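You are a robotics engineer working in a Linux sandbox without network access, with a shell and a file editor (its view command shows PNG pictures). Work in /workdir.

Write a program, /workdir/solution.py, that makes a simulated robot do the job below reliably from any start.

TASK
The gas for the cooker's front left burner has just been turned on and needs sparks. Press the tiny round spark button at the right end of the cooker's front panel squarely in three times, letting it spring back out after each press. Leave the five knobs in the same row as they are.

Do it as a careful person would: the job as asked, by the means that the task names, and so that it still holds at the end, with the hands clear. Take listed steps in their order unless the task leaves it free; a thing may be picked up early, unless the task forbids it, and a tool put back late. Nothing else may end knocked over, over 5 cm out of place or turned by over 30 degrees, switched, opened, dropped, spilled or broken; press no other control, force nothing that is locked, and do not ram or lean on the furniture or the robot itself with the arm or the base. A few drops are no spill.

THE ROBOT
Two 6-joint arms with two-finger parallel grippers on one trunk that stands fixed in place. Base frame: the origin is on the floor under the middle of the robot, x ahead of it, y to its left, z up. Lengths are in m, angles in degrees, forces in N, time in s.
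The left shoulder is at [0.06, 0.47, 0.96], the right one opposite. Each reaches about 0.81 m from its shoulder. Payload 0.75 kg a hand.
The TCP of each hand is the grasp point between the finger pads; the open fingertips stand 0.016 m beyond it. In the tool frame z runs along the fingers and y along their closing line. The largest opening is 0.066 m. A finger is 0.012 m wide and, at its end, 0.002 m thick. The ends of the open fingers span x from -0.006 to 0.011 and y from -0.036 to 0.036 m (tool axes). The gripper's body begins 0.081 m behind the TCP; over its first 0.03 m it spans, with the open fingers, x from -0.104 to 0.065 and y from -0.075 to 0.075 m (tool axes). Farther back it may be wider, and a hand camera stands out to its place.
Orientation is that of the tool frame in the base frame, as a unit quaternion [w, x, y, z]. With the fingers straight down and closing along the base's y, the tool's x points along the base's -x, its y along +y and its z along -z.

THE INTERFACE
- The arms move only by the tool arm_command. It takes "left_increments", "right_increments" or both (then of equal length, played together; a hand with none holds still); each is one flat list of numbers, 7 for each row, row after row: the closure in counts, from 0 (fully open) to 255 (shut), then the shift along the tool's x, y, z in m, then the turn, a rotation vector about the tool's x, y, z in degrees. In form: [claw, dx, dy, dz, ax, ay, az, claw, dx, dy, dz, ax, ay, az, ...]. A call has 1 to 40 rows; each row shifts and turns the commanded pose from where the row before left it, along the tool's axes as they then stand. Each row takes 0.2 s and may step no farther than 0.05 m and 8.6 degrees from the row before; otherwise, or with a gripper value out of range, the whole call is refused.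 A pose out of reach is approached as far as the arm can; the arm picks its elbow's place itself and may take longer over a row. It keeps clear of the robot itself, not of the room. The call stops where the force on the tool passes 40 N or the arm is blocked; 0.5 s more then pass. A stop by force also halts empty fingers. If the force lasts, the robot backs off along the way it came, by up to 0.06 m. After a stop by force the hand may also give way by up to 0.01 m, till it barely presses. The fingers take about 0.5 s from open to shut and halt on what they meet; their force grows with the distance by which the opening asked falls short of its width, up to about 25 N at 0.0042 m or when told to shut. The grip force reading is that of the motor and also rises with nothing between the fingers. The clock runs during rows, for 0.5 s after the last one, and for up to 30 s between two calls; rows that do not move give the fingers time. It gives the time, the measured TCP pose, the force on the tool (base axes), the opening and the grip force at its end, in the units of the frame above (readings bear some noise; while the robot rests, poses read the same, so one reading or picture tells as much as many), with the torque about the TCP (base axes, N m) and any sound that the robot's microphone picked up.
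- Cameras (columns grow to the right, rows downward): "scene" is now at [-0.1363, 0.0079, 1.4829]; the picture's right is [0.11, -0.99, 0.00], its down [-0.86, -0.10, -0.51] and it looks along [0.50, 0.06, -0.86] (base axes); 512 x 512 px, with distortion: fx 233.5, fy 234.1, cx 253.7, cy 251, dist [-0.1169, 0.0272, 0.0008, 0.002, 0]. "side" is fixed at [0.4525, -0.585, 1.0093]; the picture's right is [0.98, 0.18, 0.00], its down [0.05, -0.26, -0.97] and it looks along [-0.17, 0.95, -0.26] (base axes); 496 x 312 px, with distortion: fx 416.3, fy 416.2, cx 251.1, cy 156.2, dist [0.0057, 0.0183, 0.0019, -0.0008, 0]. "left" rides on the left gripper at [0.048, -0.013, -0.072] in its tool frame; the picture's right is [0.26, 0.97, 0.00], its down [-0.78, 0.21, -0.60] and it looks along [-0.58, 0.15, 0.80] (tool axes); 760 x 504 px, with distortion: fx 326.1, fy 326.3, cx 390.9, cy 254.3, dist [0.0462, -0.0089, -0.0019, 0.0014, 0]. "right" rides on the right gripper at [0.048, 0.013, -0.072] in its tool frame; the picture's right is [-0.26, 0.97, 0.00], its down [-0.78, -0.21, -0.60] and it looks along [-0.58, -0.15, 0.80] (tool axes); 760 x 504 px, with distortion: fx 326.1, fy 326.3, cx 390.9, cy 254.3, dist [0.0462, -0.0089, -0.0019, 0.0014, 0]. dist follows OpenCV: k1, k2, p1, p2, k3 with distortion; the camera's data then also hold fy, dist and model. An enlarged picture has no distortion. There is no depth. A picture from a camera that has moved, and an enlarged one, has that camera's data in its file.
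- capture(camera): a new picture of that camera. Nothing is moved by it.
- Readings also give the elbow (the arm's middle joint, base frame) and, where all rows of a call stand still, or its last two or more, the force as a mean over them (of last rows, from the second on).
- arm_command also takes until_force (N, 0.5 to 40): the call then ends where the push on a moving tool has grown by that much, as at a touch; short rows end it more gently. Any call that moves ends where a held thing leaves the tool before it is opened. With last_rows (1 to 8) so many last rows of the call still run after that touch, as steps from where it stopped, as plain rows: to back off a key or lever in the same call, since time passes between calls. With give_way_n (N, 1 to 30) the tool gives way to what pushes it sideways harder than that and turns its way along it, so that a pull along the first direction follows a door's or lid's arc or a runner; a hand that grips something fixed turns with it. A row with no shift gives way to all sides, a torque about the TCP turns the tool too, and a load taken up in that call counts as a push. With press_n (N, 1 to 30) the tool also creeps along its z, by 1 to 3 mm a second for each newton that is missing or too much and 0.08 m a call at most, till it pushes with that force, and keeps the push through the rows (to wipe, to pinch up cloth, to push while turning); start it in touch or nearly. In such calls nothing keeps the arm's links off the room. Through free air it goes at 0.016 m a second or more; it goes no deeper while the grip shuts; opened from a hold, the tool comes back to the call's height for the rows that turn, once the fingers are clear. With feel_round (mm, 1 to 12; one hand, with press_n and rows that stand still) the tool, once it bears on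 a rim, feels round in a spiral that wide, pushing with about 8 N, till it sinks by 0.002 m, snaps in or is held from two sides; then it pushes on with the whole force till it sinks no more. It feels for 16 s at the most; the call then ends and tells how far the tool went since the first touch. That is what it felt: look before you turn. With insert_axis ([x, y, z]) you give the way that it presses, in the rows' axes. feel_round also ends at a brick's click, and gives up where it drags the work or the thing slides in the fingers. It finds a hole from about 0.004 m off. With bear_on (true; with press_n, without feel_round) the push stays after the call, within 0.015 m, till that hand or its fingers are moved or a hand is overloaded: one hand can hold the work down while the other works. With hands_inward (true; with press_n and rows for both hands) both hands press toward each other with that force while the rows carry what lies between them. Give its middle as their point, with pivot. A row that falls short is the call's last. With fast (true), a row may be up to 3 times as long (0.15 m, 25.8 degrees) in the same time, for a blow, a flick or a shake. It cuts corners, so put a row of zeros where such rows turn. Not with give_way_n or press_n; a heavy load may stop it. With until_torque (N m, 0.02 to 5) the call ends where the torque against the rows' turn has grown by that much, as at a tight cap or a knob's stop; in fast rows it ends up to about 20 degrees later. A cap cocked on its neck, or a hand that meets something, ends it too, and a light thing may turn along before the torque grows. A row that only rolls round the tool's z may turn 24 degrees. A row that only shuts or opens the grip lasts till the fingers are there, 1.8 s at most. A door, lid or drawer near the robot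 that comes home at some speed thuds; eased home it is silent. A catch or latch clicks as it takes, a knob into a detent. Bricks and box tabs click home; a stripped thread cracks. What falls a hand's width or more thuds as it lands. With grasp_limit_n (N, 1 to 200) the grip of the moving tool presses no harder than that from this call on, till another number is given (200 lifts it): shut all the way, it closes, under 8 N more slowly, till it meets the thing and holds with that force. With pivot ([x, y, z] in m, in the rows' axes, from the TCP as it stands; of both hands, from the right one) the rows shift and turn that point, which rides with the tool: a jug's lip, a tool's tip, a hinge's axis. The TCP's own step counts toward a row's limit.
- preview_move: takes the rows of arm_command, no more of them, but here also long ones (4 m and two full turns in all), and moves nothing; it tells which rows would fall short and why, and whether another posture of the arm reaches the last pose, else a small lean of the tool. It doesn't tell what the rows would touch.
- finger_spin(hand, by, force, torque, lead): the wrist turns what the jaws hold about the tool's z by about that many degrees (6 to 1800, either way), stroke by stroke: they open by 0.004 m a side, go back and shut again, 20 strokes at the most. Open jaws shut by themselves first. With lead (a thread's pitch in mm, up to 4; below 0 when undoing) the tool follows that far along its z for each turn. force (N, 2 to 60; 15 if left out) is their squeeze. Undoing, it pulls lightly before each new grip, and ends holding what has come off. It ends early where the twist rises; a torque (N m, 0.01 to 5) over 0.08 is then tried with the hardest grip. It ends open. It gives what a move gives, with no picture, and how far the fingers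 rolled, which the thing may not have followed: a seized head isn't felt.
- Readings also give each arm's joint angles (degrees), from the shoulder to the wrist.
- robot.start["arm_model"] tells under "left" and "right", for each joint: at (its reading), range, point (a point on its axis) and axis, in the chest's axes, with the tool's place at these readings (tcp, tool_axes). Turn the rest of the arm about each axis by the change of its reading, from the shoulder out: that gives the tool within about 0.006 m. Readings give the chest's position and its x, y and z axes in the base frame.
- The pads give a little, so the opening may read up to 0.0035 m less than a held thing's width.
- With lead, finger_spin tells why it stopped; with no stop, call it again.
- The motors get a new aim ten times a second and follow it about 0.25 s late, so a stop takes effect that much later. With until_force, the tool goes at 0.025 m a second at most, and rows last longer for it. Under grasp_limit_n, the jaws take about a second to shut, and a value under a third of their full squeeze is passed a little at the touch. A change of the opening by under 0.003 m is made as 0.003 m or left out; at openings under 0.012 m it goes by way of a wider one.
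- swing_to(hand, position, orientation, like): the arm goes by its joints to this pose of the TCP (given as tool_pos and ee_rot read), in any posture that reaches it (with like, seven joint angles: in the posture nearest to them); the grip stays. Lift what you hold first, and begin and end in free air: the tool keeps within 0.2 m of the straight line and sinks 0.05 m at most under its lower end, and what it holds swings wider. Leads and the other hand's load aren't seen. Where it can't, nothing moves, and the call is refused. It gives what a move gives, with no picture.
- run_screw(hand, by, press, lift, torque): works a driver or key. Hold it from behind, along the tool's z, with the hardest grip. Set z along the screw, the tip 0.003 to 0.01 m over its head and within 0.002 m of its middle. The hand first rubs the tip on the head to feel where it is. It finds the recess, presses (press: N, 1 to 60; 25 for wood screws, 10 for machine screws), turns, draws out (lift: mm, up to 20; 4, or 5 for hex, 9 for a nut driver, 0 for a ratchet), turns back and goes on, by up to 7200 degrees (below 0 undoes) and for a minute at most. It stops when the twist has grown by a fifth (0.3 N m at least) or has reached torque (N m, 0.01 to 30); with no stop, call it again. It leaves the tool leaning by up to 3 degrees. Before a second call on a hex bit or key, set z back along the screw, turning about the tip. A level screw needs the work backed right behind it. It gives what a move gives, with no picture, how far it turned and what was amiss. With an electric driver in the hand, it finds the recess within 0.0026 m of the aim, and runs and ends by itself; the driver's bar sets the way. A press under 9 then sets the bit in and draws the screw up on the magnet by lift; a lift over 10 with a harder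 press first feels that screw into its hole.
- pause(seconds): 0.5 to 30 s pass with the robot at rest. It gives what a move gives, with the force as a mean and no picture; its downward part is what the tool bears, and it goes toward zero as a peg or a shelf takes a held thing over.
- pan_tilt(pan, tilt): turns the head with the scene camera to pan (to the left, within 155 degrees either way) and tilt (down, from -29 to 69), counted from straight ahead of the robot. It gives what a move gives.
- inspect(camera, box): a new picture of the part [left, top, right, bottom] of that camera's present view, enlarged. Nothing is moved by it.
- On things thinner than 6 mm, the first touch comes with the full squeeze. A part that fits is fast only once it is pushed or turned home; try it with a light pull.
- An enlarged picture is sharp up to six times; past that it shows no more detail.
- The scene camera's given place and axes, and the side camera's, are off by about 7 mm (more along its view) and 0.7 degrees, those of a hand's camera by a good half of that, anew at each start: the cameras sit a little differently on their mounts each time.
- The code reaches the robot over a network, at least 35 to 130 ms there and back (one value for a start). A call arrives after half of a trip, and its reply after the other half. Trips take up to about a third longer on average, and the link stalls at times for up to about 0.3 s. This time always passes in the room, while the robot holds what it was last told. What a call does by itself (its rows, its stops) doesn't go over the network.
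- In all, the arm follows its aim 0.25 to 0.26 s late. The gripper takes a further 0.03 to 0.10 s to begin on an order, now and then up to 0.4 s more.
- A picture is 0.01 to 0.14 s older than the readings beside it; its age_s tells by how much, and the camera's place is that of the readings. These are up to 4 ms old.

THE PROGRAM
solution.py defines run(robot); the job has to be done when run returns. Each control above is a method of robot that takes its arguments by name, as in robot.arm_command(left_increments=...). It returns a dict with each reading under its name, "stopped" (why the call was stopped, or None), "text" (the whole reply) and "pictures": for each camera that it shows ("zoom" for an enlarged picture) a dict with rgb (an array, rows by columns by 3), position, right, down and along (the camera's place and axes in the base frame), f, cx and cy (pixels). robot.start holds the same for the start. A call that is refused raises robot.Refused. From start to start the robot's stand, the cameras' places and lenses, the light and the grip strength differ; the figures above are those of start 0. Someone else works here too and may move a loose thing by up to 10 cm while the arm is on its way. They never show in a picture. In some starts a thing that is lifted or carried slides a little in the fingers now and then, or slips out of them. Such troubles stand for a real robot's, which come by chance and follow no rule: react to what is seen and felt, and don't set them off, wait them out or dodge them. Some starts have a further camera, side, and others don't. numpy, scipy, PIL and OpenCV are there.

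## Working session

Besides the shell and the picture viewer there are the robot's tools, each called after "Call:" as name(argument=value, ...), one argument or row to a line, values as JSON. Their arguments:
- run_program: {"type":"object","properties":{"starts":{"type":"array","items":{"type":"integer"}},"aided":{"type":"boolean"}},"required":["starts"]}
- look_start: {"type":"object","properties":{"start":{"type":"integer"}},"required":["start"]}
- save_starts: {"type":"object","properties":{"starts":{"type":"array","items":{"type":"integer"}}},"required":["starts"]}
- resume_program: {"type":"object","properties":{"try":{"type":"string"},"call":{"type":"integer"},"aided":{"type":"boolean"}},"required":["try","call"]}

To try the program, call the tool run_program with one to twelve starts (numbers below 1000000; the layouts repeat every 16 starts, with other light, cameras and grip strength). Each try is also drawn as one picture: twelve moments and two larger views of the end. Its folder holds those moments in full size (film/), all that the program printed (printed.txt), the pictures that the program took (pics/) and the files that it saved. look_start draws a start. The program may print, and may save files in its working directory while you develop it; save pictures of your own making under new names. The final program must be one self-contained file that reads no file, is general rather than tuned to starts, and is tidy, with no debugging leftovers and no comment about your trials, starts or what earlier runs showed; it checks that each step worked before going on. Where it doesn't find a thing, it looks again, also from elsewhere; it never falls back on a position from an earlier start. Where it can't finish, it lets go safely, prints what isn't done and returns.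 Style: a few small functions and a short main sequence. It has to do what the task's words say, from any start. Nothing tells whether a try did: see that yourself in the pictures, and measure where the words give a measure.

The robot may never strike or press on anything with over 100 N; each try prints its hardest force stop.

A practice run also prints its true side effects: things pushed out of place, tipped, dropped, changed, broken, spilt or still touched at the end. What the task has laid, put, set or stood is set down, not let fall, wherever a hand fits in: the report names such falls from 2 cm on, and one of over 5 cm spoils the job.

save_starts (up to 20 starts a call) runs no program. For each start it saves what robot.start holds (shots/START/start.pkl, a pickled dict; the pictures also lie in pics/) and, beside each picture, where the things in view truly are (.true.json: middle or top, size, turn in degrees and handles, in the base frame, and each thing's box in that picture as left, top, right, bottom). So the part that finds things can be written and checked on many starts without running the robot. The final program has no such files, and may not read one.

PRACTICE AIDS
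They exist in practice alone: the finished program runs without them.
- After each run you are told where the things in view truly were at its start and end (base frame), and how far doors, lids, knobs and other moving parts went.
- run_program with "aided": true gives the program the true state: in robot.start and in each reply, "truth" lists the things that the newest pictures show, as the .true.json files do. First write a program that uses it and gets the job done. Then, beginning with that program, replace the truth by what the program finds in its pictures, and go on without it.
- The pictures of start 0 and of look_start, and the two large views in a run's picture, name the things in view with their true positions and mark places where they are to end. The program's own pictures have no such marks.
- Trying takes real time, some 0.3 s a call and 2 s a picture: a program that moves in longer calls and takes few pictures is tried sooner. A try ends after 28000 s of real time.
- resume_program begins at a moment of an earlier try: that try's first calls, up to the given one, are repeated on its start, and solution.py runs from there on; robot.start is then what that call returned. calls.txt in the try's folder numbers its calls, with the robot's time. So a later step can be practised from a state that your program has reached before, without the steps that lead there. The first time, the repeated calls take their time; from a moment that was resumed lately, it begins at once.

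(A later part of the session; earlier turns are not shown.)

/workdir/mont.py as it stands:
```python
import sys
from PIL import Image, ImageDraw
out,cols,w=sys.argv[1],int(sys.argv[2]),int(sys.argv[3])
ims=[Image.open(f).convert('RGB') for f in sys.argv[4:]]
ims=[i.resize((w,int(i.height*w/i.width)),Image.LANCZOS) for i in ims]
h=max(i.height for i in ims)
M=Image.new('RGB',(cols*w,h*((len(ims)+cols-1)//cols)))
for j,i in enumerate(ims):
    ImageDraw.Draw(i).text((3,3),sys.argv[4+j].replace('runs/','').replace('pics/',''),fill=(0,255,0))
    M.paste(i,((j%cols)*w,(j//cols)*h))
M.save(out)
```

Call:
run_program(
  starts=[2000,2001,2002,2003,2004,2005,2006,2007,2008,2009,2010,2011],
)

```text
start 2000: the program ran to its end; ended at 63 s after 67 calls; force stops 0; side effects: none; picture: runs/014_start2000/film.png
truly, at the start (base frame, m): spark button middle [0.529, 0.042, 0.715], slid to -0.0 (shut 0.0, open 0.004); oven knob middle [0.523, 0.267, 0.715], turned to 0.0 degrees (shut 0.0, open 190.0); right back burner knob middle [0.523, 0.197, 0.715], turned to 0.0 degrees (shut 0.0, open 160.0); left back burner knob middle [0.523, 0.337, 0.715], turned to 0.0 degrees (shut 0.0, open 160.0); right front burner knob middle [0.523, 0.127, 0.715], turned to 0.0 degrees (shut 0.0, open 160.0); left front burner knob middle [0.523, 0.407, 0.715], turned to 90.0 degrees (shut 0.0, open 160.0); kettle middle [0.669, 0.349, 0.94], turned 125.0 degrees; kettle lid middle [0.66, 0.362, 0.955], turned 0.0 degrees; printed tea towel middle [0.664, -0.45, 0.831], its own corners [[0.564, -0.608, 0.831], [0.572, -0.607, 0.833], [0.547, -0.31, 0.833], [0.547, -0.311, 0.831]], 52% lying open; pasta pot middle [0.835, 0.132, 0.908], turned 135.0 degrees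; oven door middle [0.539, 0.237, 0.444], turned to 0.0 degrees (shut 0.0, open 88.0); colander middle [0.835, 0.132, 0.965], turned 0.0 degrees
truly, at the end (base frame, m): spark button middle [0.529, 0.042, 0.715], slid to -0.0 (shut 0.0, open 0.004); left front burner knob middle [0.523, 0.407, 0.715], turned to 90.0 degrees (shut 0.0, open 160.0); left back burner knob middle [0.523, 0.337, 0.715], turned to 0.0 degrees (shut 0.0, open 160.0); kettle lid middle [0.66, 0.362, 0.955], turned 0.0 degrees; oven knob middle [0.523, 0.267, 0.715], turned to 0.0 degrees (shut 0.0, open 190.0); kettle middle [0.669, 0.349, 0.94], turned 125.0 degrees; printed tea towel middle [0.664, -0.45, 0.831], its own corners [[0.564, -0.608, 0.831], [0.572, -0.607, 0.833], [0.547, -0.31, 0.833], [0.547, -0.311, 0.831]], 52% lying open; right back burner knob middle [0.523, 0.197, 0.715], turned to 0.0 degrees (shut 0.0, open 160.0)
truly, parts that move: spark button slides from 0 (shut) to 4 (open) mm: -0 at the start, -0 to 4 on the way, -0 at the end; oven knob turns from 0 (shut) to 190 (open) degrees: 0 at the start, 0 to 0 on the way, 0 at the end; right back burner knob turns from 0 (shut) to 160 (open) degrees: 0 at the start, 0 to 0 on the way, 0 at the end; left back burner knob turns from 0 (shut) to 160 (open) degrees: 0 at the start, 0 to 0 on the way, 0 at the end; right front burner knob turns from 0 (shut) to 160 (open) degrees: 0 at the start, 0 to 0 on the way, 0 at the end; left front burner knob turns from 0 (shut) to 160 (open) degrees: 90 at the start, 90 to 90 on the way, 90 at the end; oven door turns from 0 (shut) to 88 (open) degrees: 0 at the start, 0 to 0 on the way, 0 at the end
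Pressed the spark button 3 times.

start 2001: the program ran to its end; ended at 64 s after 67 calls; force stops 0; side effects: none; picture: runs/014_start2001/film.png
truly, at the start (base frame, m): spark button middle [0.479, -0.008, 0.715], slid to -0.0 (shut 0.0, open 0.004); right back burner knob middle [0.473, 0.147, 0.715], turned to 0.0 degrees (shut 0.0, open 160.0); oven knob middle [0.473, 0.217, 0.715], turned to 0.0 degrees (shut 0.0, open 190.0); right front burner knob middle [0.473, 0.077, 0.715], turned to 0.0 degrees (shut 0.0, open 160.0); left back burner knob middle [0.473, 0.287, 0.715], turned to 0.0 degrees (shut 0.0, open 160.0); kettle middle [0.619, 0.299, 0.94], turned 125.0 degrees; left front burner knob middle [0.473, 0.357, 0.715], turned to 90.0 degrees (shut 0.0, open 160.0); pasta pot middle [0.785, 0.082, 0.908], turned 135.0 degrees; colander middle [0.785, 0.082, 0.965], turned 0.0 degrees; printed tea towel middle [0.614, -0.5, 0.831], its own corners [[0.514, -0.658, 0.831], [0.522, -0.657, 0.833], [0.497, -0.36, 0.833], [0.497, -0.361, 0.831]], 52% lying open; oven door middle [0.489, 0.187, 0.444], turned to 0.0 degrees (shut 0.0, open 88.0)
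truly, at the end (base frame, m): spark button middle [0.479, -0.008, 0.715], slid to -0.0 (shut 0.0, open 0.004); left front burner knob middle [0.473, 0.357, 0.715], turned to 90.0 degrees (shut 0.0, open 160.0); left back burner knob middle [0.473, 0.287, 0.715], turned to 0.0 degrees (shut 0.0, open 160.0); kettle lid middle [0.61, 0.312, 0.955], turned 0.0 degrees; kettle middle [0.619, 0.299, 0.94], turned 125.0 degrees; printed tea towel middle [0.614, -0.5, 0.831], its own corners [[0.514, -0.658, 0.831], [0.522, -0.657, 0.833], [0.497, -0.36, 0.833], [0.497, -0.361, 0.831]], 52% lying open; oven knob middle [0.473, 0.217, 0.715], turned to 0.0 degrees (shut 0.0, open 190.0); right back burner knob middle [0.473, 0.147, 0.715], turned to 0.0 degrees (shut 0.0, open 160.0)
truly, parts that move: spark button slides from 0 (shut) to 4 (open) mm: -0 at the start, -0 to 4 on the way, -0 at the end; right back burner knob turns from 0 (shut) to 160 (open) degrees: 0 at the start, 0 to 0 on the way, 0 at the end; oven knob turns from 0 (shut) to 190 (open) degrees: 0 at the start, 0 to 0 on the way, 0 at the end; right front burner knob turns from 0 (shut) to 160 (open) degrees: 0 at the start, 0 to 0 on the way, 0 at the end; left back burner knob turns from 0 (shut) to 160 (open) degrees: 0 at the start, 0 to 0 on the way, 0 at the end; left front burner knob turns from 0 (shut) to 160 (open) degrees: 90 at the start, 90 to 90 on the way, 90 at the end; oven door turns from 0 (shut) to 88 (open) degrees: 0 at the start, 0 to 0 on the way, 0 at the end
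Pressed the spark button 3 times.

start 2002: the program ran to its end; ended at 60 s after 66 calls; force stops 0; side effects: none; picture: runs/014_start2002/film.png
truly, at the start (base frame, m): spark button middle [0.479, 0.042, 0.715], slid to -0.0 (shut 0.0, open 0.004); oven knob middle [0.473, 0.267, 0.715], turned to 0.0 degrees (shut 0.0, open 190.0); left back burner knob middle [0.473, 0.337, 0.715], turned to 0.0 degrees (shut 0.0, open 160.0); right back burner knob middle [0.473, 0.197, 0.715], turned to 0.0 degrees (shut 0.0, open 160.0); left front burner knob middle [0.473, 0.407, 0.715], turned to 90.0 degrees (shut 0.0, open 160.0); right front burner knob middle [0.473, 0.127, 0.715], turned to 0.0 degrees (shut 0.0, open 160.0); kettle middle [0.619, 0.349, 0.94], turned 125.0 degrees; kettle lid middle [0.61, 0.362, 0.955], turned 0.0 degrees; printed tea towel middle [0.614, -0.45, 0.831], its own corners [[0.514, -0.608, 0.831], [0.522, -0.607, 0.833], [0.497, -0.31, 0.833], [0.497, -0.311, 0.831]], 52% lying open; pasta pot middle [0.785, 0.132, 0.908], turned 135.0 degrees; colander middle [0.785, 0.132, 0.965], turned 0.0 degrees; oven door middle [0.489, 0.237, 0.444], turned to 0.0 degrees (shut 0.0, open 88.0)
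truly, at the end (base frame, m): spark button middle [0.479, 0.042, 0.715], slid to -0.0 (shut 0.0, open 0.004); left front burner knob middle [0.473, 0.407, 0.715], turned to 90.0 degrees (shut 0.0, open 160.0); left back burner knob middle [0.473, 0.337, 0.715], turned to 0.0 degrees (shut 0.0, open 160.0); kettle lid middle [0.61, 0.362, 0.955], turned 0.0 degrees; kettle middle [0.619, 0.349, 0.94], turned 125.0 degrees; oven knob middle [0.473, 0.267, 0.715], turned to 0.0 degrees (shut 0.0, open 190.0); printed tea towel middle [0.614, -0.45, 0.831], its own corners [[0.514, -0.608, 0.831], [0.522, -0.607, 0.833], [0.497, -0.31, 0.833], [0.497, -0.311, 0.831]], 52% lying open; right back burner knob middle [0.473, 0.197, 0.715], turned to 0.0 degrees (shut 0.0, open 160.0); right front burner knob middle [0.473, 0.127, 0.715], turned to 0.0 degrees (shut 0.0, open 160.0)
truly, parts that move: spark button slides from 0 (shut) to 4 (open) mm: -0 at the start, -0 to 4 on the way, -0 at the end; oven knob turns from 0 (shut) to 190 (open) degrees: 0 at the start, 0 to 0 on the way, 0 at the end; left back burner knob turns from 0 (shut) to 160 (open) degrees: 0 at the start, 0 to 0 on the way, 0 at the end; right back burner knob turns from 0 (shut) to 160 (open) degrees: 0 at the start, 0 to 0 on the way, 0 at the end; left front burner knob turns from 0 (shut) to 160 (open) degrees: 90 at the start, 90 to 90 on the way, 90 at the end; right front burner knob turns from 0 (shut) to 160 (open) degrees: 0 at the start, 0 to 0 on the way, 0 at the end; oven door turns from 0 (shut) to 88 (open) degrees: 0 at the start, 0 to 0 on the way, 0 at the end
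Pressed the spark button 3 times.

start 2003: the program ran to its end; ended at 61 s after 66 calls; force stops 0; side effects: none; picture: runs/014_start2003/film.png
truly, at the start (base frame, m): spark button middle [0.529, -0.058, 0.715], slid to -0.0 (shut 0.0, open 0.004); right back burner knob middle [0.523, 0.097, 0.715], turned to 0.0 degrees (shut 0.0, open 160.0); right front burner knob middle [0.523, 0.027, 0.715], turned to 0.0 degrees (shut 0.0, open 160.0); oven knob middle [0.523, 0.167, 0.715], turned to 0.0 degrees (shut 0.0, open 190.0); left back burner knob middle [0.523, 0.237, 0.715], turned to 0.0 degrees (shut 0.0, open 160.0); left front burner knob middle [0.523, 0.307, 0.715], turned to 90.0 degrees (shut 0.0, open 160.0); kettle middle [0.669, 0.249, 0.94], turned 125.0 degrees; kettle lid middle [0.66, 0.262, 0.955], turned 0.0 degrees; printed tea towel middle [0.664, -0.55, 0.831], its own corners [[0.564, -0.708, 0.831], [0.572, -0.707, 0.833], [0.547, -0.41, 0.833], [0.547, -0.411, 0.831]], 52% lying open
truly, at the end (base frame, m): spark button middle [0.529, -0.058, 0.715], slid to -0.0 (shut 0.0, open 0.004); left front burner knob middle [0.523, 0.307, 0.715], turned to 90.0 degrees (shut 0.0, open 160.0); left back burner knob middle [0.523, 0.237, 0.715], turned to 0.0 degrees (shut 0.0, open 160.0); kettle lid middle [0.66, 0.262, 0.955], turned 0.0 degrees; kettle middle [0.669, 0.249, 0.94], turned 125.0 degrees; printed tea towel middle [0.664, -0.55, 0.831], its own corners [[0.564, -0.708, 0.831], [0.572, -0.707, 0.833], [0.547, -0.41, 0.833], [0.547, -0.411, 0.831]], 52% lying open; oven knob middle [0.523, 0.167, 0.715], turned to 0.0 degrees (shut 0.0, open 190.0)
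truly, parts that move: spark button slides from 0 (shut) to 4 (open) mm: -0 at the start, -0 to 4 on the way, -0 at the end; right back burner knob turns from 0 (shut) to 160 (open) degrees: 0 at the start, 0 to 0 on the way, 0 at the end; right front burner knob turns from 0 (shut) to 160 (open) degrees: 0 at the start, 0 to 0 on the way, 0 at the end; oven knob turns from 0 (shut) to 190 (open) degrees: 0 at the start, 0 to 0 on the way, 0 at the end; left back burner knob turns from 0 (shut) to 160 (open) degrees: 0 at the start, 0 to 0 on the way, 0 at the end; left front burner knob turns from 0 (shut) to 160 (open) degrees: 90 at the start, 90 to 90 on the way, 90 at the end; oven door turns from 0 (shut) to 88 (open) degrees: 0 at the start, 0 to 0 on the way, 0 at the end
Pressed the spark button 3 times.

start 2004: the program ran to its end; ended at 62 s after 67 calls; force stops 0; side effects: none; picture: runs/014_start2004/film.png
truly, at the start (base frame, m): spark button middle [0.529, 0.042, 0.715], slid to -0.0 (shut 0.0, open 0.004); oven knob middle [0.523, 0.267, 0.715], turned to 0.0 degrees (shut 0.0, open 190.0); left back burner knob middle [0.523, 0.337, 0.715], turned to 0.0 degrees (shut 0.0, open 160.0); right back burner knob middle [0.523, 0.197, 0.715], turned to 0.0 degrees (shut 0.0, open 160.0); kettle middle [0.669, 0.349, 0.94], turned 125.0 degrees; left front burner knob middle [0.523, 0.407, 0.715], turned to 90.0 degrees (shut 0.0, open 160.0); right front burner knob middle [0.523, 0.127, 0.715], turned to 0.0 degrees (shut 0.0, open 160.0); pasta pot middle [0.835, 0.132, 0.908], turned 135.0 degrees; colander middle [0.835, 0.132, 0.965], turned 0.0 degrees; printed tea towel middle [0.664, -0.45, 0.831], its own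 corners [[0.564, -0.608, 0.831], [0.572, -0.607, 0.833], [0.547, -0.31, 0.833], [0.547, -0.311, 0.831]], 52% lying open
truly, at the end (base frame, m): spark button middle [0.529, 0.042, 0.715], slid to -0.0 (shut 0.0, open 0.004); left front burner knob middle [0.523, 0.407, 0.715], turned to 90.0 degrees (shut 0.0, open 160.0); left back burner knob middle [0.523, 0.337, 0.715], turned to 0.0 degrees (shut 0.0, open 160.0); kettle lid middle [0.66, 0.362, 0.955], turned 0.0 degrees; oven knob middle [0.523, 0.267, 0.715], turned to 0.0 degrees (shut 0.0, open 190.0); kettle middle [0.669, 0.349, 0.94], turned 125.0 degrees; printed tea towel middle [0.664, -0.45, 0.831], its own corners [[0.564, -0.608, 0.831], [0.572, -0.607, 0.833], [0.547, -0.31, 0.833], [0.547, -0.311, 0.831]], 52% lying open; right back burner knob middle [0.523, 0.197, 0.715], turned to 0.0 degrees (shut 0.0, open 160.0)
truly, parts that move: spark button slides from 0 (shut) to 4 (open) mm: -0 at the start, -0 to 4 on the way, -0 at the end; oven knob turns from 0 (shut) to 190 (open) degrees: 0 at the start, 0 to 0 on the way, 0 at the end; left back burner knob turns from 0 (shut) to 160 (open) degrees: 0 at the start, 0 to 0 on the way, 0 at the end; right back burner knob turns from 0 (shut) to 160 (open) degrees: 0 at the start, 0 to 0 on the way, 0 at the end; left front burner knob turns from 0 (shut) to 160 (open) degrees: 90 at the start, 90 to 90 on the way, 90 at the end; right front burner knob turns from 0 (shut) to 160 (open) degrees: 0 at the start, 0 to 0 on the way, 0 at the end; oven door turns from 0 (shut) to 88 (open) degrees: 0 at the start, 0 to 0 on the way, 0 at the end
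Pressed the spark button 3 times.

start 2005: the program ran to its end; ended at 60 s after 66 calls; force stops 0; side effects: none; picture: runs/014_start2005/film.png
truly, at the start (base frame, m): 
truly, at the end (base frame, m): spark button middle [0.479, -0.008, 0.715], slid to -0.0 (shut 0.0, open 0.004); left front burner knob middle [0.473, 0.357, 0.715], turned to 90.0 degrees (shut 0.0, open 160.0); left back burner knob middle [0.473, 0.287, 0.715], turned to 0.0 degrees (shut 0.0, open 160.0); kettle lid middle [0.61, 0.312, 0.955], turned 0.0 degrees; kettle middle [0.619, 0.299, 0.94], turned 125.0 degrees; printed tea towel middle [0.614, -0.5, 0.831], its own corners [[0.514, -0.658, 0.831], [0.522, -0.657, 0.833], [0.497, -0.36, 0.833], [0.497, -0.361, 0.831]], 52% lying open; oven knob middle [0.473, 0.217, 0.715], turned to 0.0 degrees (shut 0.0, open 190.0); right back burner knob middle [0.473, 0.147, 0.715], turned to 0.0 degrees (shut 0.0, open 160.0)
truly, parts that move: spark button slides from 0 (shut) to 4 (open) mm: -0 at the start, -0 to 4 on the way, -0 at the end; left front burner knob turns from 0 (shut) to 160 (open) degrees: 90 at the start, 90 to 90 on the way, 90 at the end; left back burner knob turns from 0 (shut) to 160 (open) degrees: 0 at the start, 0 to 0 on the way, 0 at the end; oven knob turns from 0 (shut) to 190 (open) degrees: 0 at the start, 0 to 0 on the way, 0 at the end; right back burner knob turns from 0 (shut) to 160 (open) degrees: 0 at the start, 0 to 0 on the way, 0 at the end; right front burner knob turns from 0 (shut) to 160 (open) degrees: 0 at the start, 0 to 0 on the way, 0 at the end; oven door turns from 0 (shut) to 88 (open) degrees: 0 at the start, 0 to 0 on the way, 0 at the end
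Pressed the spark button 3 times.

start 2006: the program ran to its end; ended at 69 s after 75 calls; force stops 0; side effects: none; picture: runs/014_start2006/film.png
truly, at the start (base frame, m): spark button middle [0.479, 0.042, 0.715], slid to -0.0 (shut 0.0, open 0.004); oven knob middle [0.473, 0.267, 0.715], turned to 0.0 degrees (shut 0.0, open 190.0); left back burner knob middle [0.473, 0.337, 0.715], turned to 0.0 degrees (shut 0.0, open 160.0); right back burner knob middle [0.473, 0.197, 0.715], turned to 0.0 degrees (shut 0.0, open 160.0); kettle middle [0.619, 0.349, 0.94], turned 125.0 degrees; left front burner knob middle [0.473, 0.407, 0.715], turned to 90.0 degrees (shut 0.0, open 160.0); right front burner knob middle [0.473, 0.127, 0.715], turned to 0.0 degrees (shut 0.0, open 160.0); printed tea towel middle [0.614, -0.45, 0.831], its own corners [[0.514, -0.608, 0.831], [0.522, -0.607, 0.833], [0.497, -0.31, 0.833], [0.497, -0.311, 0.831]], 52% lying open; pasta pot middle [0.785, 0.132, 0.908], turned 135.0 degrees; colander middle [0.785, 0.132, 0.965], turned 0.0 degrees
truly, at the end (base frame, m): spark button middle [0.479, 0.042, 0.715], slid to -0.0 (shut 0.0, open 0.004); left front burner knob middle [0.473, 0.407, 0.715], turned to 90.0 degrees (shut 0.0, open 160.0); left back burner knob middle [0.473, 0.337, 0.715], turned to 0.0 degrees (shut 0.0, open 160.0); kettle lid middle [0.61, 0.362, 0.955], turned 0.0 degrees; kettle middle [0.619, 0.349, 0.94], turned 125.0 degrees; oven knob middle [0.473, 0.267, 0.715], turned to 0.0 degrees (shut 0.0, open 190.0); printed tea towel middle [0.614, -0.45, 0.831], its own corners [[0.514, -0.608, 0.831], [0.522, -0.607, 0.833], [0.497, -0.31, 0.833], [0.497, -0.311,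 0.831]], 52% lying open; right back burner knob middle [0.473, 0.197, 0.715], turned to 0.0 degrees (shut 0.0, open 160.0); right front burner knob middle [0.473, 0.127, 0.715], turned to 0.0 degrees (shut 0.0, open 160.0)
truly, parts that move: spark button slides from 0 (shut) to 4 (open) mm: -0 at the start, -0 to 4 on the way, -0 at the end; oven knob turns from 0 (shut) to 190 (open) degrees: 0 at the start, 0 to 0 on the way, 0 at the end; left back burner knob turns from 0 (shut) to 160 (open) degrees: 0 at the start, 0 to 0 on the way, 0 at the end; right back burner knob turns from 0 (shut) to 160 (open) degrees: 0 at the start, 0 to 0 on the way, 0 at the end; left front burner knob turns from 0 (shut) to 160 (open) degrees: 90 at the start, 90 to 90 on the way, 90 at the end; right front burner knob turns from 0 (shut) to 160 (open) degrees: 0 at the start, 0 to 0 on the way, 0 at the end; oven door turns from 0 (shut) to 88 (open) degrees: 0 at the start, 0 to 0 on the way, 0 at the end
Pressed the spark button 3 times.

start 2007: the program ran to its end; ended at 74 s after 80 calls; force stops 0; side effects: none; picture: runs/014_start2007/film.png
truly, at the start (base frame, m): spark button middle [0.529, -0.058, 0.715], slid to -0.0 (shut 0.0, open 0.004); right back burner knob middle [0.523, 0.097, 0.715], turned to 0.0 degrees (shut 0.0, open 160.0); right front burner knob middle [0.523, 0.027, 0.715], turned to 0.0 degrees (shut 0.0, open 160.0); oven knob middle [0.523, 0.167, 0.715], turned to 0.0 degrees (shut 0.0, open 190.0); left back burner knob middle [0.523, 0.237, 0.715], turned to 0.0 degrees (shut 0.0, open 160.0); left front burner knob middle [0.523, 0.307, 0.715], turned to 90.0 degrees (shut 0.0, open 160.0); kettle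 middle [0.669, 0.249, 0.94], turned 125.0 degrees; kettle lid middle [0.66, 0.262, 0.955], turned 0.0 degrees; printed tea towel middle [0.664, -0.55, 0.831], its own corners [[0.564, -0.708, 0.831], [0.572, -0.707, 0.833], [0.547, -0.41, 0.833], [0.547, -0.411, 0.831]], 52% lying open
truly, at the end (base frame, m): spark button middle [0.529, -0.058, 0.715], slid to -0.0 (shut 0.0, open 0.004); left front burner knob middle [0.523, 0.307, 0.715], turned to 90.0 degrees (shut 0.0, open 160.0); left back burner knob middle [0.523, 0.237, 0.715], turned to 0.0 degrees (shut 0.0, open 160.0); kettle lid middle [0.66, 0.262, 0.955], turned 0.0 degrees; printed tea towel middle [0.664, -0.55, 0.831], its own corners [[0.564, -0.708, 0.831], [0.572, -0.707, 0.833], [0.547, -0.41, 0.833], [0.547, -0.411, 0.831]], 52% lying open; kettle middle [0.669, 0.249, 0.94], turned 125.0 degrees
truly, parts that move: spark button slides from 0 (shut) to 4 (open) mm: -0 at the start, -0 to 4 on the way, -0 at the end; right back burner knob turns from 0 (shut) to 160 (open) degrees: 0 at the start, 0 to 0 on the way, 0 at the end; right front burner knob turns from 0 (shut) to 160 (open) degrees: 0 at the start, 0 to 0 on the way, 0 at the end; oven knob turns from 0 (shut) to 190 (open) degrees: 0 at the start, 0 to 0 on the way, 0 at the end; left back burner knob turns from 0 (shut) to 160 (open) degrees: 0 at the start, 0 to 0 on the way, 0 at the end; left front burner knob turns from 0 (shut) to 160 (open) degrees: 90 at the start, 90 to 90 on the way, 90 at the end; oven door turns from 0 (shut) to 88 (open) degrees: 0 at the start, 0 to 0 on the way, 0 at the end
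Pressed the spark button 3 times.

start 2008: the program ran to its end; ended at 59 s after 66 calls; force stops 0; side effects: none; picture: runs/014_start2008/film.png
truly, at the start (base frame, m): spark button middle [0.529, 0.042, 0.715], slid to -0.0 (shut 0.0, open 0.004); oven knob middle [0.523, 0.267, 0.715], turned to 0.0 degrees (shut 0.0, open 190.0); left back burner knob middle [0.523, 0.337, 0.715], turned to 0.0 degrees (shut 0.0, open 160.0); kettle middle [0.669, 0.349, 0.94], turned 125.0 degrees; kettle lid middle [0.66, 0.362, 0.955], turned 0.0 degrees; right back burner knob middle [0.523, 0.197, 0.715], turned to 0.0 degrees (shut 0.0, open 160.0); left front burner knob middle [0.523, 0.407, 0.715], turned to 90.0 degrees (shut 0.0, open 160.0); right front burner knob middle [0.523, 0.127, 0.715], turned to 0.0 degrees (shut 0.0, open 160.0); printed tea towel middle [0.664, -0.45, 0.831], its own corners [[0.564, -0.608, 0.831], [0.572, -0.607, 0.833], [0.547, -0.31, 0.833], [0.547, -0.311, 0.831]], 52% lying open; pasta pot middle [0.835, 0.132, 0.908], turned 135.0 degrees; colander middle [0.835, 0.132, 0.965], turned 0.0 degrees
truly, at the end (base frame, m): spark button middle [0.529, 0.042, 0.715], slid to -0.0 (shut 0.0, open 0.004); left front burner knob middle [0.523, 0.407, 0.715], turned to 90.0 degrees (shut 0.0, open 160.0); left back burner knob middle [0.523, 0.337, 0.715], turned to 0.0 degrees (shut 0.0, open 160.0); kettle lid middle [0.66, 0.362, 0.955], turned 0.0 degrees; oven knob middle [0.523, 0.267, 0.715], turned to 0.0 degrees (shut 0.0, open 190.0); kettle middle [0.669, 0.349, 0.94], turned 125.0 degrees; printed tea towel middle [0.664, -0.45, 0.831], its own corners [[0.564, -0.608, 0.831], [0.572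, -0.607, 0.833], [0.547, -0.31, 0.833], [0.547, -0.311, 0.831]], 52% lying open; right back burner knob middle [0.523, 0.197, 0.715], turned to 0.0 degrees (shut 0.0, open 160.0)
truly, parts that move: spark button slides from 0 (shut) to 4 (open) mm: -0 at the start, -0 to 4 on the way, -0 at the end; oven knob turns from 0 (shut) to 190 (open) degrees: 0 at the start, 0 to 0 on the way, 0 at the end; left back burner knob turns from 0 (shut) to 160 (open) degrees: 0 at the start, 0 to 0 on the way, 0 at the end; right back burner knob turns from 0 (shut) to 160 (open) degrees: 0 at the start, 0 to 0 on the way, 0 at the end; left front burner knob turns from 0 (shut) to 160 (open) degrees: 90 at the start, 90 to 90 on the way, 90 at the end; right front burner knob turns from 0 (shut) to 160 (open) degrees: 0 at the start, 0 to 0 on the way, 0 at the end; oven door turns from 0 (shut) to 88 (open) degrees: 0 at the start, 0 to 0 on the way, 0 at the end
Pressed the spark button 3 times.

start 2009: the program ran to its end; ended at 61 s after 69 calls; force stops 0; side effects: none; picture: runs/014_start2009/film.png
truly, at the start (base frame, m): spark button middle [0.479, -0.008, 0.715], slid to -0.0 (shut 0.0, open 0.004); right back burner knob middle [0.473, 0.147, 0.715], turned to 0.0 degrees (shut 0.0, open 160.0); right front burner knob middle [0.473, 0.077, 0.715], turned to 0.0 degrees (shut 0.0, open 160.0); oven knob middle [0.473, 0.217, 0.715], turned to 0.0 degrees (shut 0.0, open 190.0); left back burner knob middle [0.473, 0.287, 0.715], turned to 0.0 degrees (shut 0.0, open 160.0); kettle middle [0.619, 0.299, 0.94], turned 125.0 degrees; kettle lid middle [0.61, 0.312, 0.955], turned 0.0 degrees; left front burner knob middle [0.473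, 0.357, 0.715], turned to 90.0 degrees (shut 0.0, open 160.0); pasta pot middle [0.785, 0.082, 0.908], turned 135.0 degrees; colander middle [0.785, 0.082, 0.965], turned 0.0 degrees; printed tea towel middle [0.614, -0.5, 0.831], its own corners [[0.514, -0.658, 0.831], [0.522, -0.657, 0.833], [0.497, -0.36, 0.833], [0.497, -0.361, 0.831]], 52% lying open
truly, at the end (base frame, m): spark button middle [0.479, -0.008, 0.715], slid to -0.0 (shut 0.0, open 0.004); left front burner knob middle [0.473, 0.357, 0.715], turned to 90.0 degrees (shut 0.0, open 160.0); left back burner knob middle [0.473, 0.287, 0.715], turned to 0.0 degrees (shut 0.0, open 160.0); kettle lid middle [0.61, 0.312, 0.955], turned 0.0 degrees; kettle middle [0.619, 0.299, 0.94], turned 125.0 degrees; printed tea towel middle [0.614, -0.5, 0.831], its own corners [[0.514, -0.658, 0.831], [0.522, -0.657, 0.833], [0.497, -0.36, 0.833], [0.497, -0.361, 0.831]], 52% lying open; oven knob middle [0.473, 0.217, 0.715], turned to 0.0 degrees (shut 0.0, open 190.0); right back burner knob middle [0.473, 0.147, 0.715], turned to 0.0 degrees (shut 0.0, open 160.0)
truly, parts that move: spark button slides from 0 (shut) to 4 (open) mm: -0 at the start, -0 to 4 on the way, -0 at the end; right back burner knob turns from 0 (shut) to 160 (open) degrees: 0 at the start, 0 to 0 on the way, 0 at the end; right front burner knob turns from 0 (shut) to 160 (open) degrees: 0 at the start, 0 to 0 on the way, 0 at the end; oven knob turns from 0 (shut) to 190 (open) degrees: 0 at the start, 0 to 0 on the way, 0 at the end; left back burner knob turns from 0 (shut) to 160 (open) degrees: 0 at the start, 0 to 0 on the way, 0 at the end; left front burner knob turns from 0 (shut) to 160 (open) degrees: 90 at the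 start, 90 to 90 on the way, 90 at the end; oven door turns from 0 (shut) to 88 (open) degrees: 0 at the start, 0 to 0 on the way, 0 at the end
Pressed the spark button 3 times.

start 2010: the program ran to its end; ended at 65 s after 67 calls; force stops 0; side effects: none; picture: runs/014_start2010/film.png
truly, at the start (base frame, m): spark button middle [0.479, 0.042, 0.715], slid to -0.0 (shut 0.0, open 0.004); kettle lid middle [0.61, 0.362, 0.955], turned 0.0 degrees; kettle middle [0.619, 0.349, 0.94], turned 125.0 degrees; oven knob middle [0.473, 0.267, 0.715], turned to 0.0 degrees (shut 0.0, open 190.0); right back burner knob middle [0.473, 0.197, 0.715], turned to 0.0 degrees (shut 0.0, open 160.0); left back burner knob middle [0.473, 0.337, 0.715], turned to 0.0 degrees (shut 0.0, open 160.0); right front burner knob middle [0.473, 0.127, 0.715], turned to 0.0 degrees (shut 0.0, open 160.0); left front burner knob middle [0.473, 0.407, 0.715], turned to 90.0 degrees (shut 0.0, open 160.0); colander middle [0.785, 0.132, 0.965], turned 0.0 degrees; pasta pot middle [0.785, 0.132, 0.908], turned 135.0 degrees
truly, at the end (base frame, m): spark button middle [0.479, 0.042, 0.715], slid to -0.0 (shut 0.0, open 0.004); left front burner knob middle [0.473, 0.407, 0.715], turned to 90.0 degrees (shut 0.0, open 160.0); left back burner knob middle [0.473, 0.337, 0.715], turned to 0.0 degrees (shut 0.0, open 160.0); kettle lid middle [0.61, 0.362, 0.955], turned 0.0 degrees; kettle middle [0.619, 0.349, 0.94], turned 125.0 degrees; oven knob middle [0.473, 0.267, 0.715], turned to 0.0 degrees (shut 0.0, open 190.0); printed tea towel middle [0.614, -0.45, 0.831], its own corners [[0.514, -0.608, 0.831], [0.522, -0.607, 0.833], [0.497, -0.31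, 0.833], [0.497, -0.311, 0.831]], 52% lying open; right back burner knob middle [0.473, 0.197, 0.715], turned to 0.0 degrees (shut 0.0, open 160.0); right front burner knob middle [0.473, 0.127, 0.715], turned to 0.0 degrees (shut 0.0, open 160.0)
truly, parts that move: spark button slides from 0 (shut) to 4 (open) mm: -0 at the start, -0 to 4 on the way, -0 at the end; oven knob turns from 0 (shut) to 190 (open) degrees: 0 at the start, 0 to 0 on the way, 0 at the end; right back burner knob turns from 0 (shut) to 160 (open) degrees: 0 at the start, 0 to 0 on the way, 0 at the end; left back burner knob turns from 0 (shut) to 160 (open) degrees: 0 at the start, 0 to 0 on the way, 0 at the end; right front burner knob turns from 0 (shut) to 160 (open) degrees: 0 at the start, 0 to 0 on the way, 0 at the end; left front burner knob turns from 0 (shut) to 160 (open) degrees: 90 at the start, 90 to 90 on the way, 90 at the end; oven door turns from 0 (shut) to 88 (open) degrees: 0 at the start, 0 to 0 on the way, 0 at the end
Pressed the spark button 3 times.

start 2011: the program ran to its end; ended at 64 s after 68 calls; force stops 0; side effects: none; picture: runs/014_start2011/film.png
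truly, at the start (base frame, m): spark button middle [0.529, -0.058, 0.715], slid to -0.0 (shut 0.0, open 0.004); oven knob middle [0.523, 0.167, 0.715], turned to 0.0 degrees (shut 0.0, open 190.0); right back burner knob middle [0.523, 0.097, 0.715], turned to 0.0 degrees (shut 0.0, open 160.0); left back burner knob middle [0.523, 0.237, 0.715], turned to 0.0 degrees (shut 0.0, open 160.0); right front burner knob middle [0.523, 0.027, 0.715], turned to 0.0 degrees (shut 0.0, open 160.0); kettle middle [0.669, 0.249, 0.94], turned 125.0 degrees; left front burner knob middle [0.523, 0.307, 0.715], turned to 90.0 degrees (shut 0.0, open 160.0); kettle lid middle [0.66, 0.262, 0.955], turned 0.0 degrees; printed tea towel middle [0.664, -0.55, 0.831], its own corners [[0.564, -0.708, 0.831], [0.572, -0.707, 0.833], [0.547, -0.41, 0.833], [0.547, -0.411, 0.831]], 52% lying open; pasta pot middle [0.835, 0.032, 0.908], turned 135.0 degrees; colander middle [0.835, 0.032, 0.965], turned 0.0 degrees; oven door middle [0.539, 0.137, 0.444], turned to 0.0 degrees (shut 0.0, open 88.0)
truly, at the end (base frame, m): spark button middle [0.529, -0.058, 0.715], slid to -0.0 (shut 0.0, open 0.004); left front burner knob middle [0.523, 0.307, 0.715], turned to 90.0 degrees (shut 0.0, open 160.0); left back burner knob middle [0.523, 0.237, 0.715], turned to 0.0 degrees (shut 0.0, open 160.0); kettle lid middle [0.66, 0.262, 0.955], turned 0.0 degrees; kettle middle [0.669, 0.249, 0.94], turned 125.0 degrees; printed tea towel middle [0.664, -0.55, 0.831], its own corners [[0.564, -0.708, 0.831], [0.572, -0.707, 0.833], [0.547, -0.41, 0.833], [0.547, -0.411, 0.831]], 52% lying open; oven knob middle [0.523, 0.167, 0.715], turned to 0.0 degrees (shut 0.0, open 190.0)
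truly, parts that move: spark button slides from 0 (shut) to 4 (open) mm: -0 at the start, -0 to 4 on the way, -0 at the end; oven knob turns from 0 (shut) to 190 (open) degrees: 0 at the start, 0 to 0 on the way, 0 at the end; right back burner knob turns from 0 (shut) to 160 (open) degrees: 0 at the start, 0 to 0 on the way, 0 at the end; left back burner knob turns from 0 (shut) to 160 (open) degrees: 0 at the start, 0 to 0 on the way, 0 at the end; right front burner knob turns from 0 (shut) to 160 (open) degrees: 0 at the start, 0 to 0 on the way, 0 at the end; left front burner knob turns from 0 (shut) to 160 (open) degrees: 90 at the start, 90 to 90 on the way, 90 at the end; oven door turns from 0 (shut) to 88 (open) degrees: 0 at the start, 0 to 0 on the way, 0 at the end
Pressed the spark button 3 times.
```

```bash
cd /workdir && for s in 2000 2006 2007; do echo $s $(awk '{printf "%s", ($4=="inspect")?"I":($4=="pan_tilt"?"P":".")}' runs/014_start$s/calls.txt); done; python mont.py /tmp/m.png 5 300 $(ls runs/014_start2006/pics/*zoom*.png) $(ls runs/014_start2007/pics/*zoom*.png)
```

```text
2000 ....PI..I.II.I......I................I...............I.............
2006 ....PI..I.II.I......I.......I................I...............I.............
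2007 ....PI..I.II.I......I..................I.......I.................I..............
```

View /tmp/m.png

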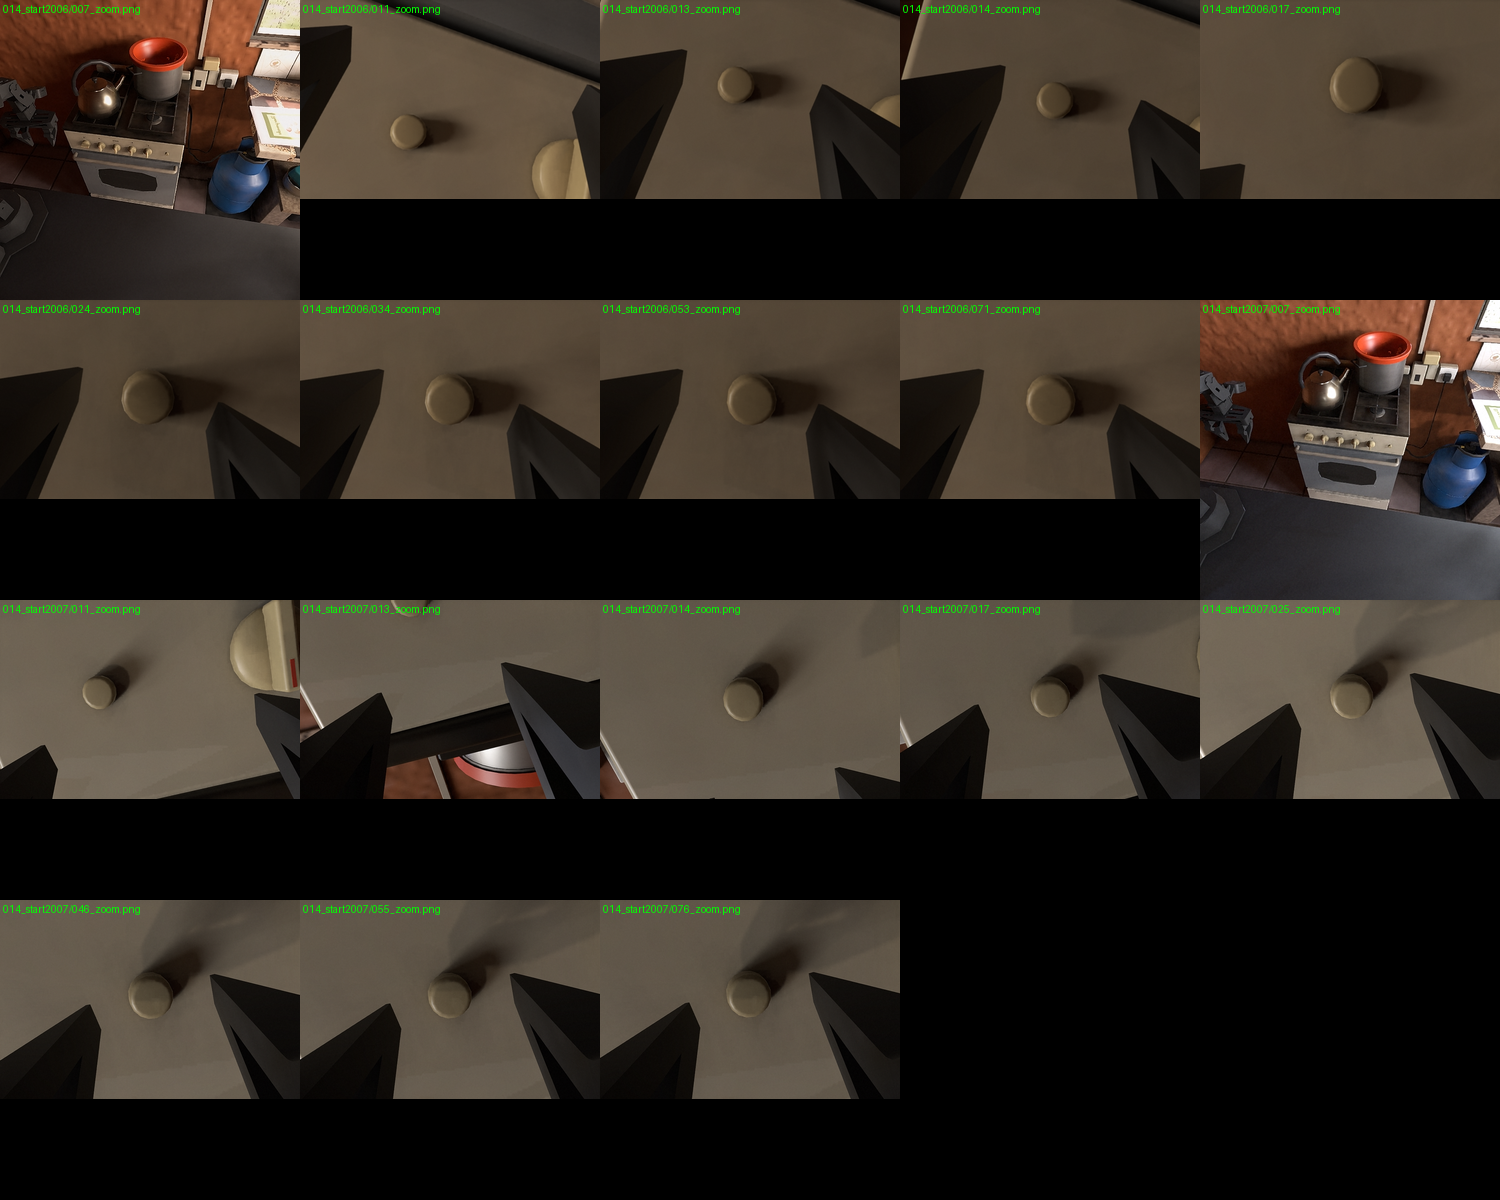

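```bash
cd /workdir && md5sum solution.py runs/014_start2011/solution.py && grep -n 'DBG\|truth\|open(\|import' solution.py; cat runs/014_*/printed.txt | sort | uniq -c
```

```text
fc92239d43e212d0390c571a4d9f2297  solution.py
fc92239d43e212d0390c571a4d9f2297  runs/014_start2011/solution.py
7:import cv2
8:import numpy as np
9:from scipy import ndimage, signal
10:from scipy.spatial.transform import Rotation
     12 Pressed the spark button 3 times.
```

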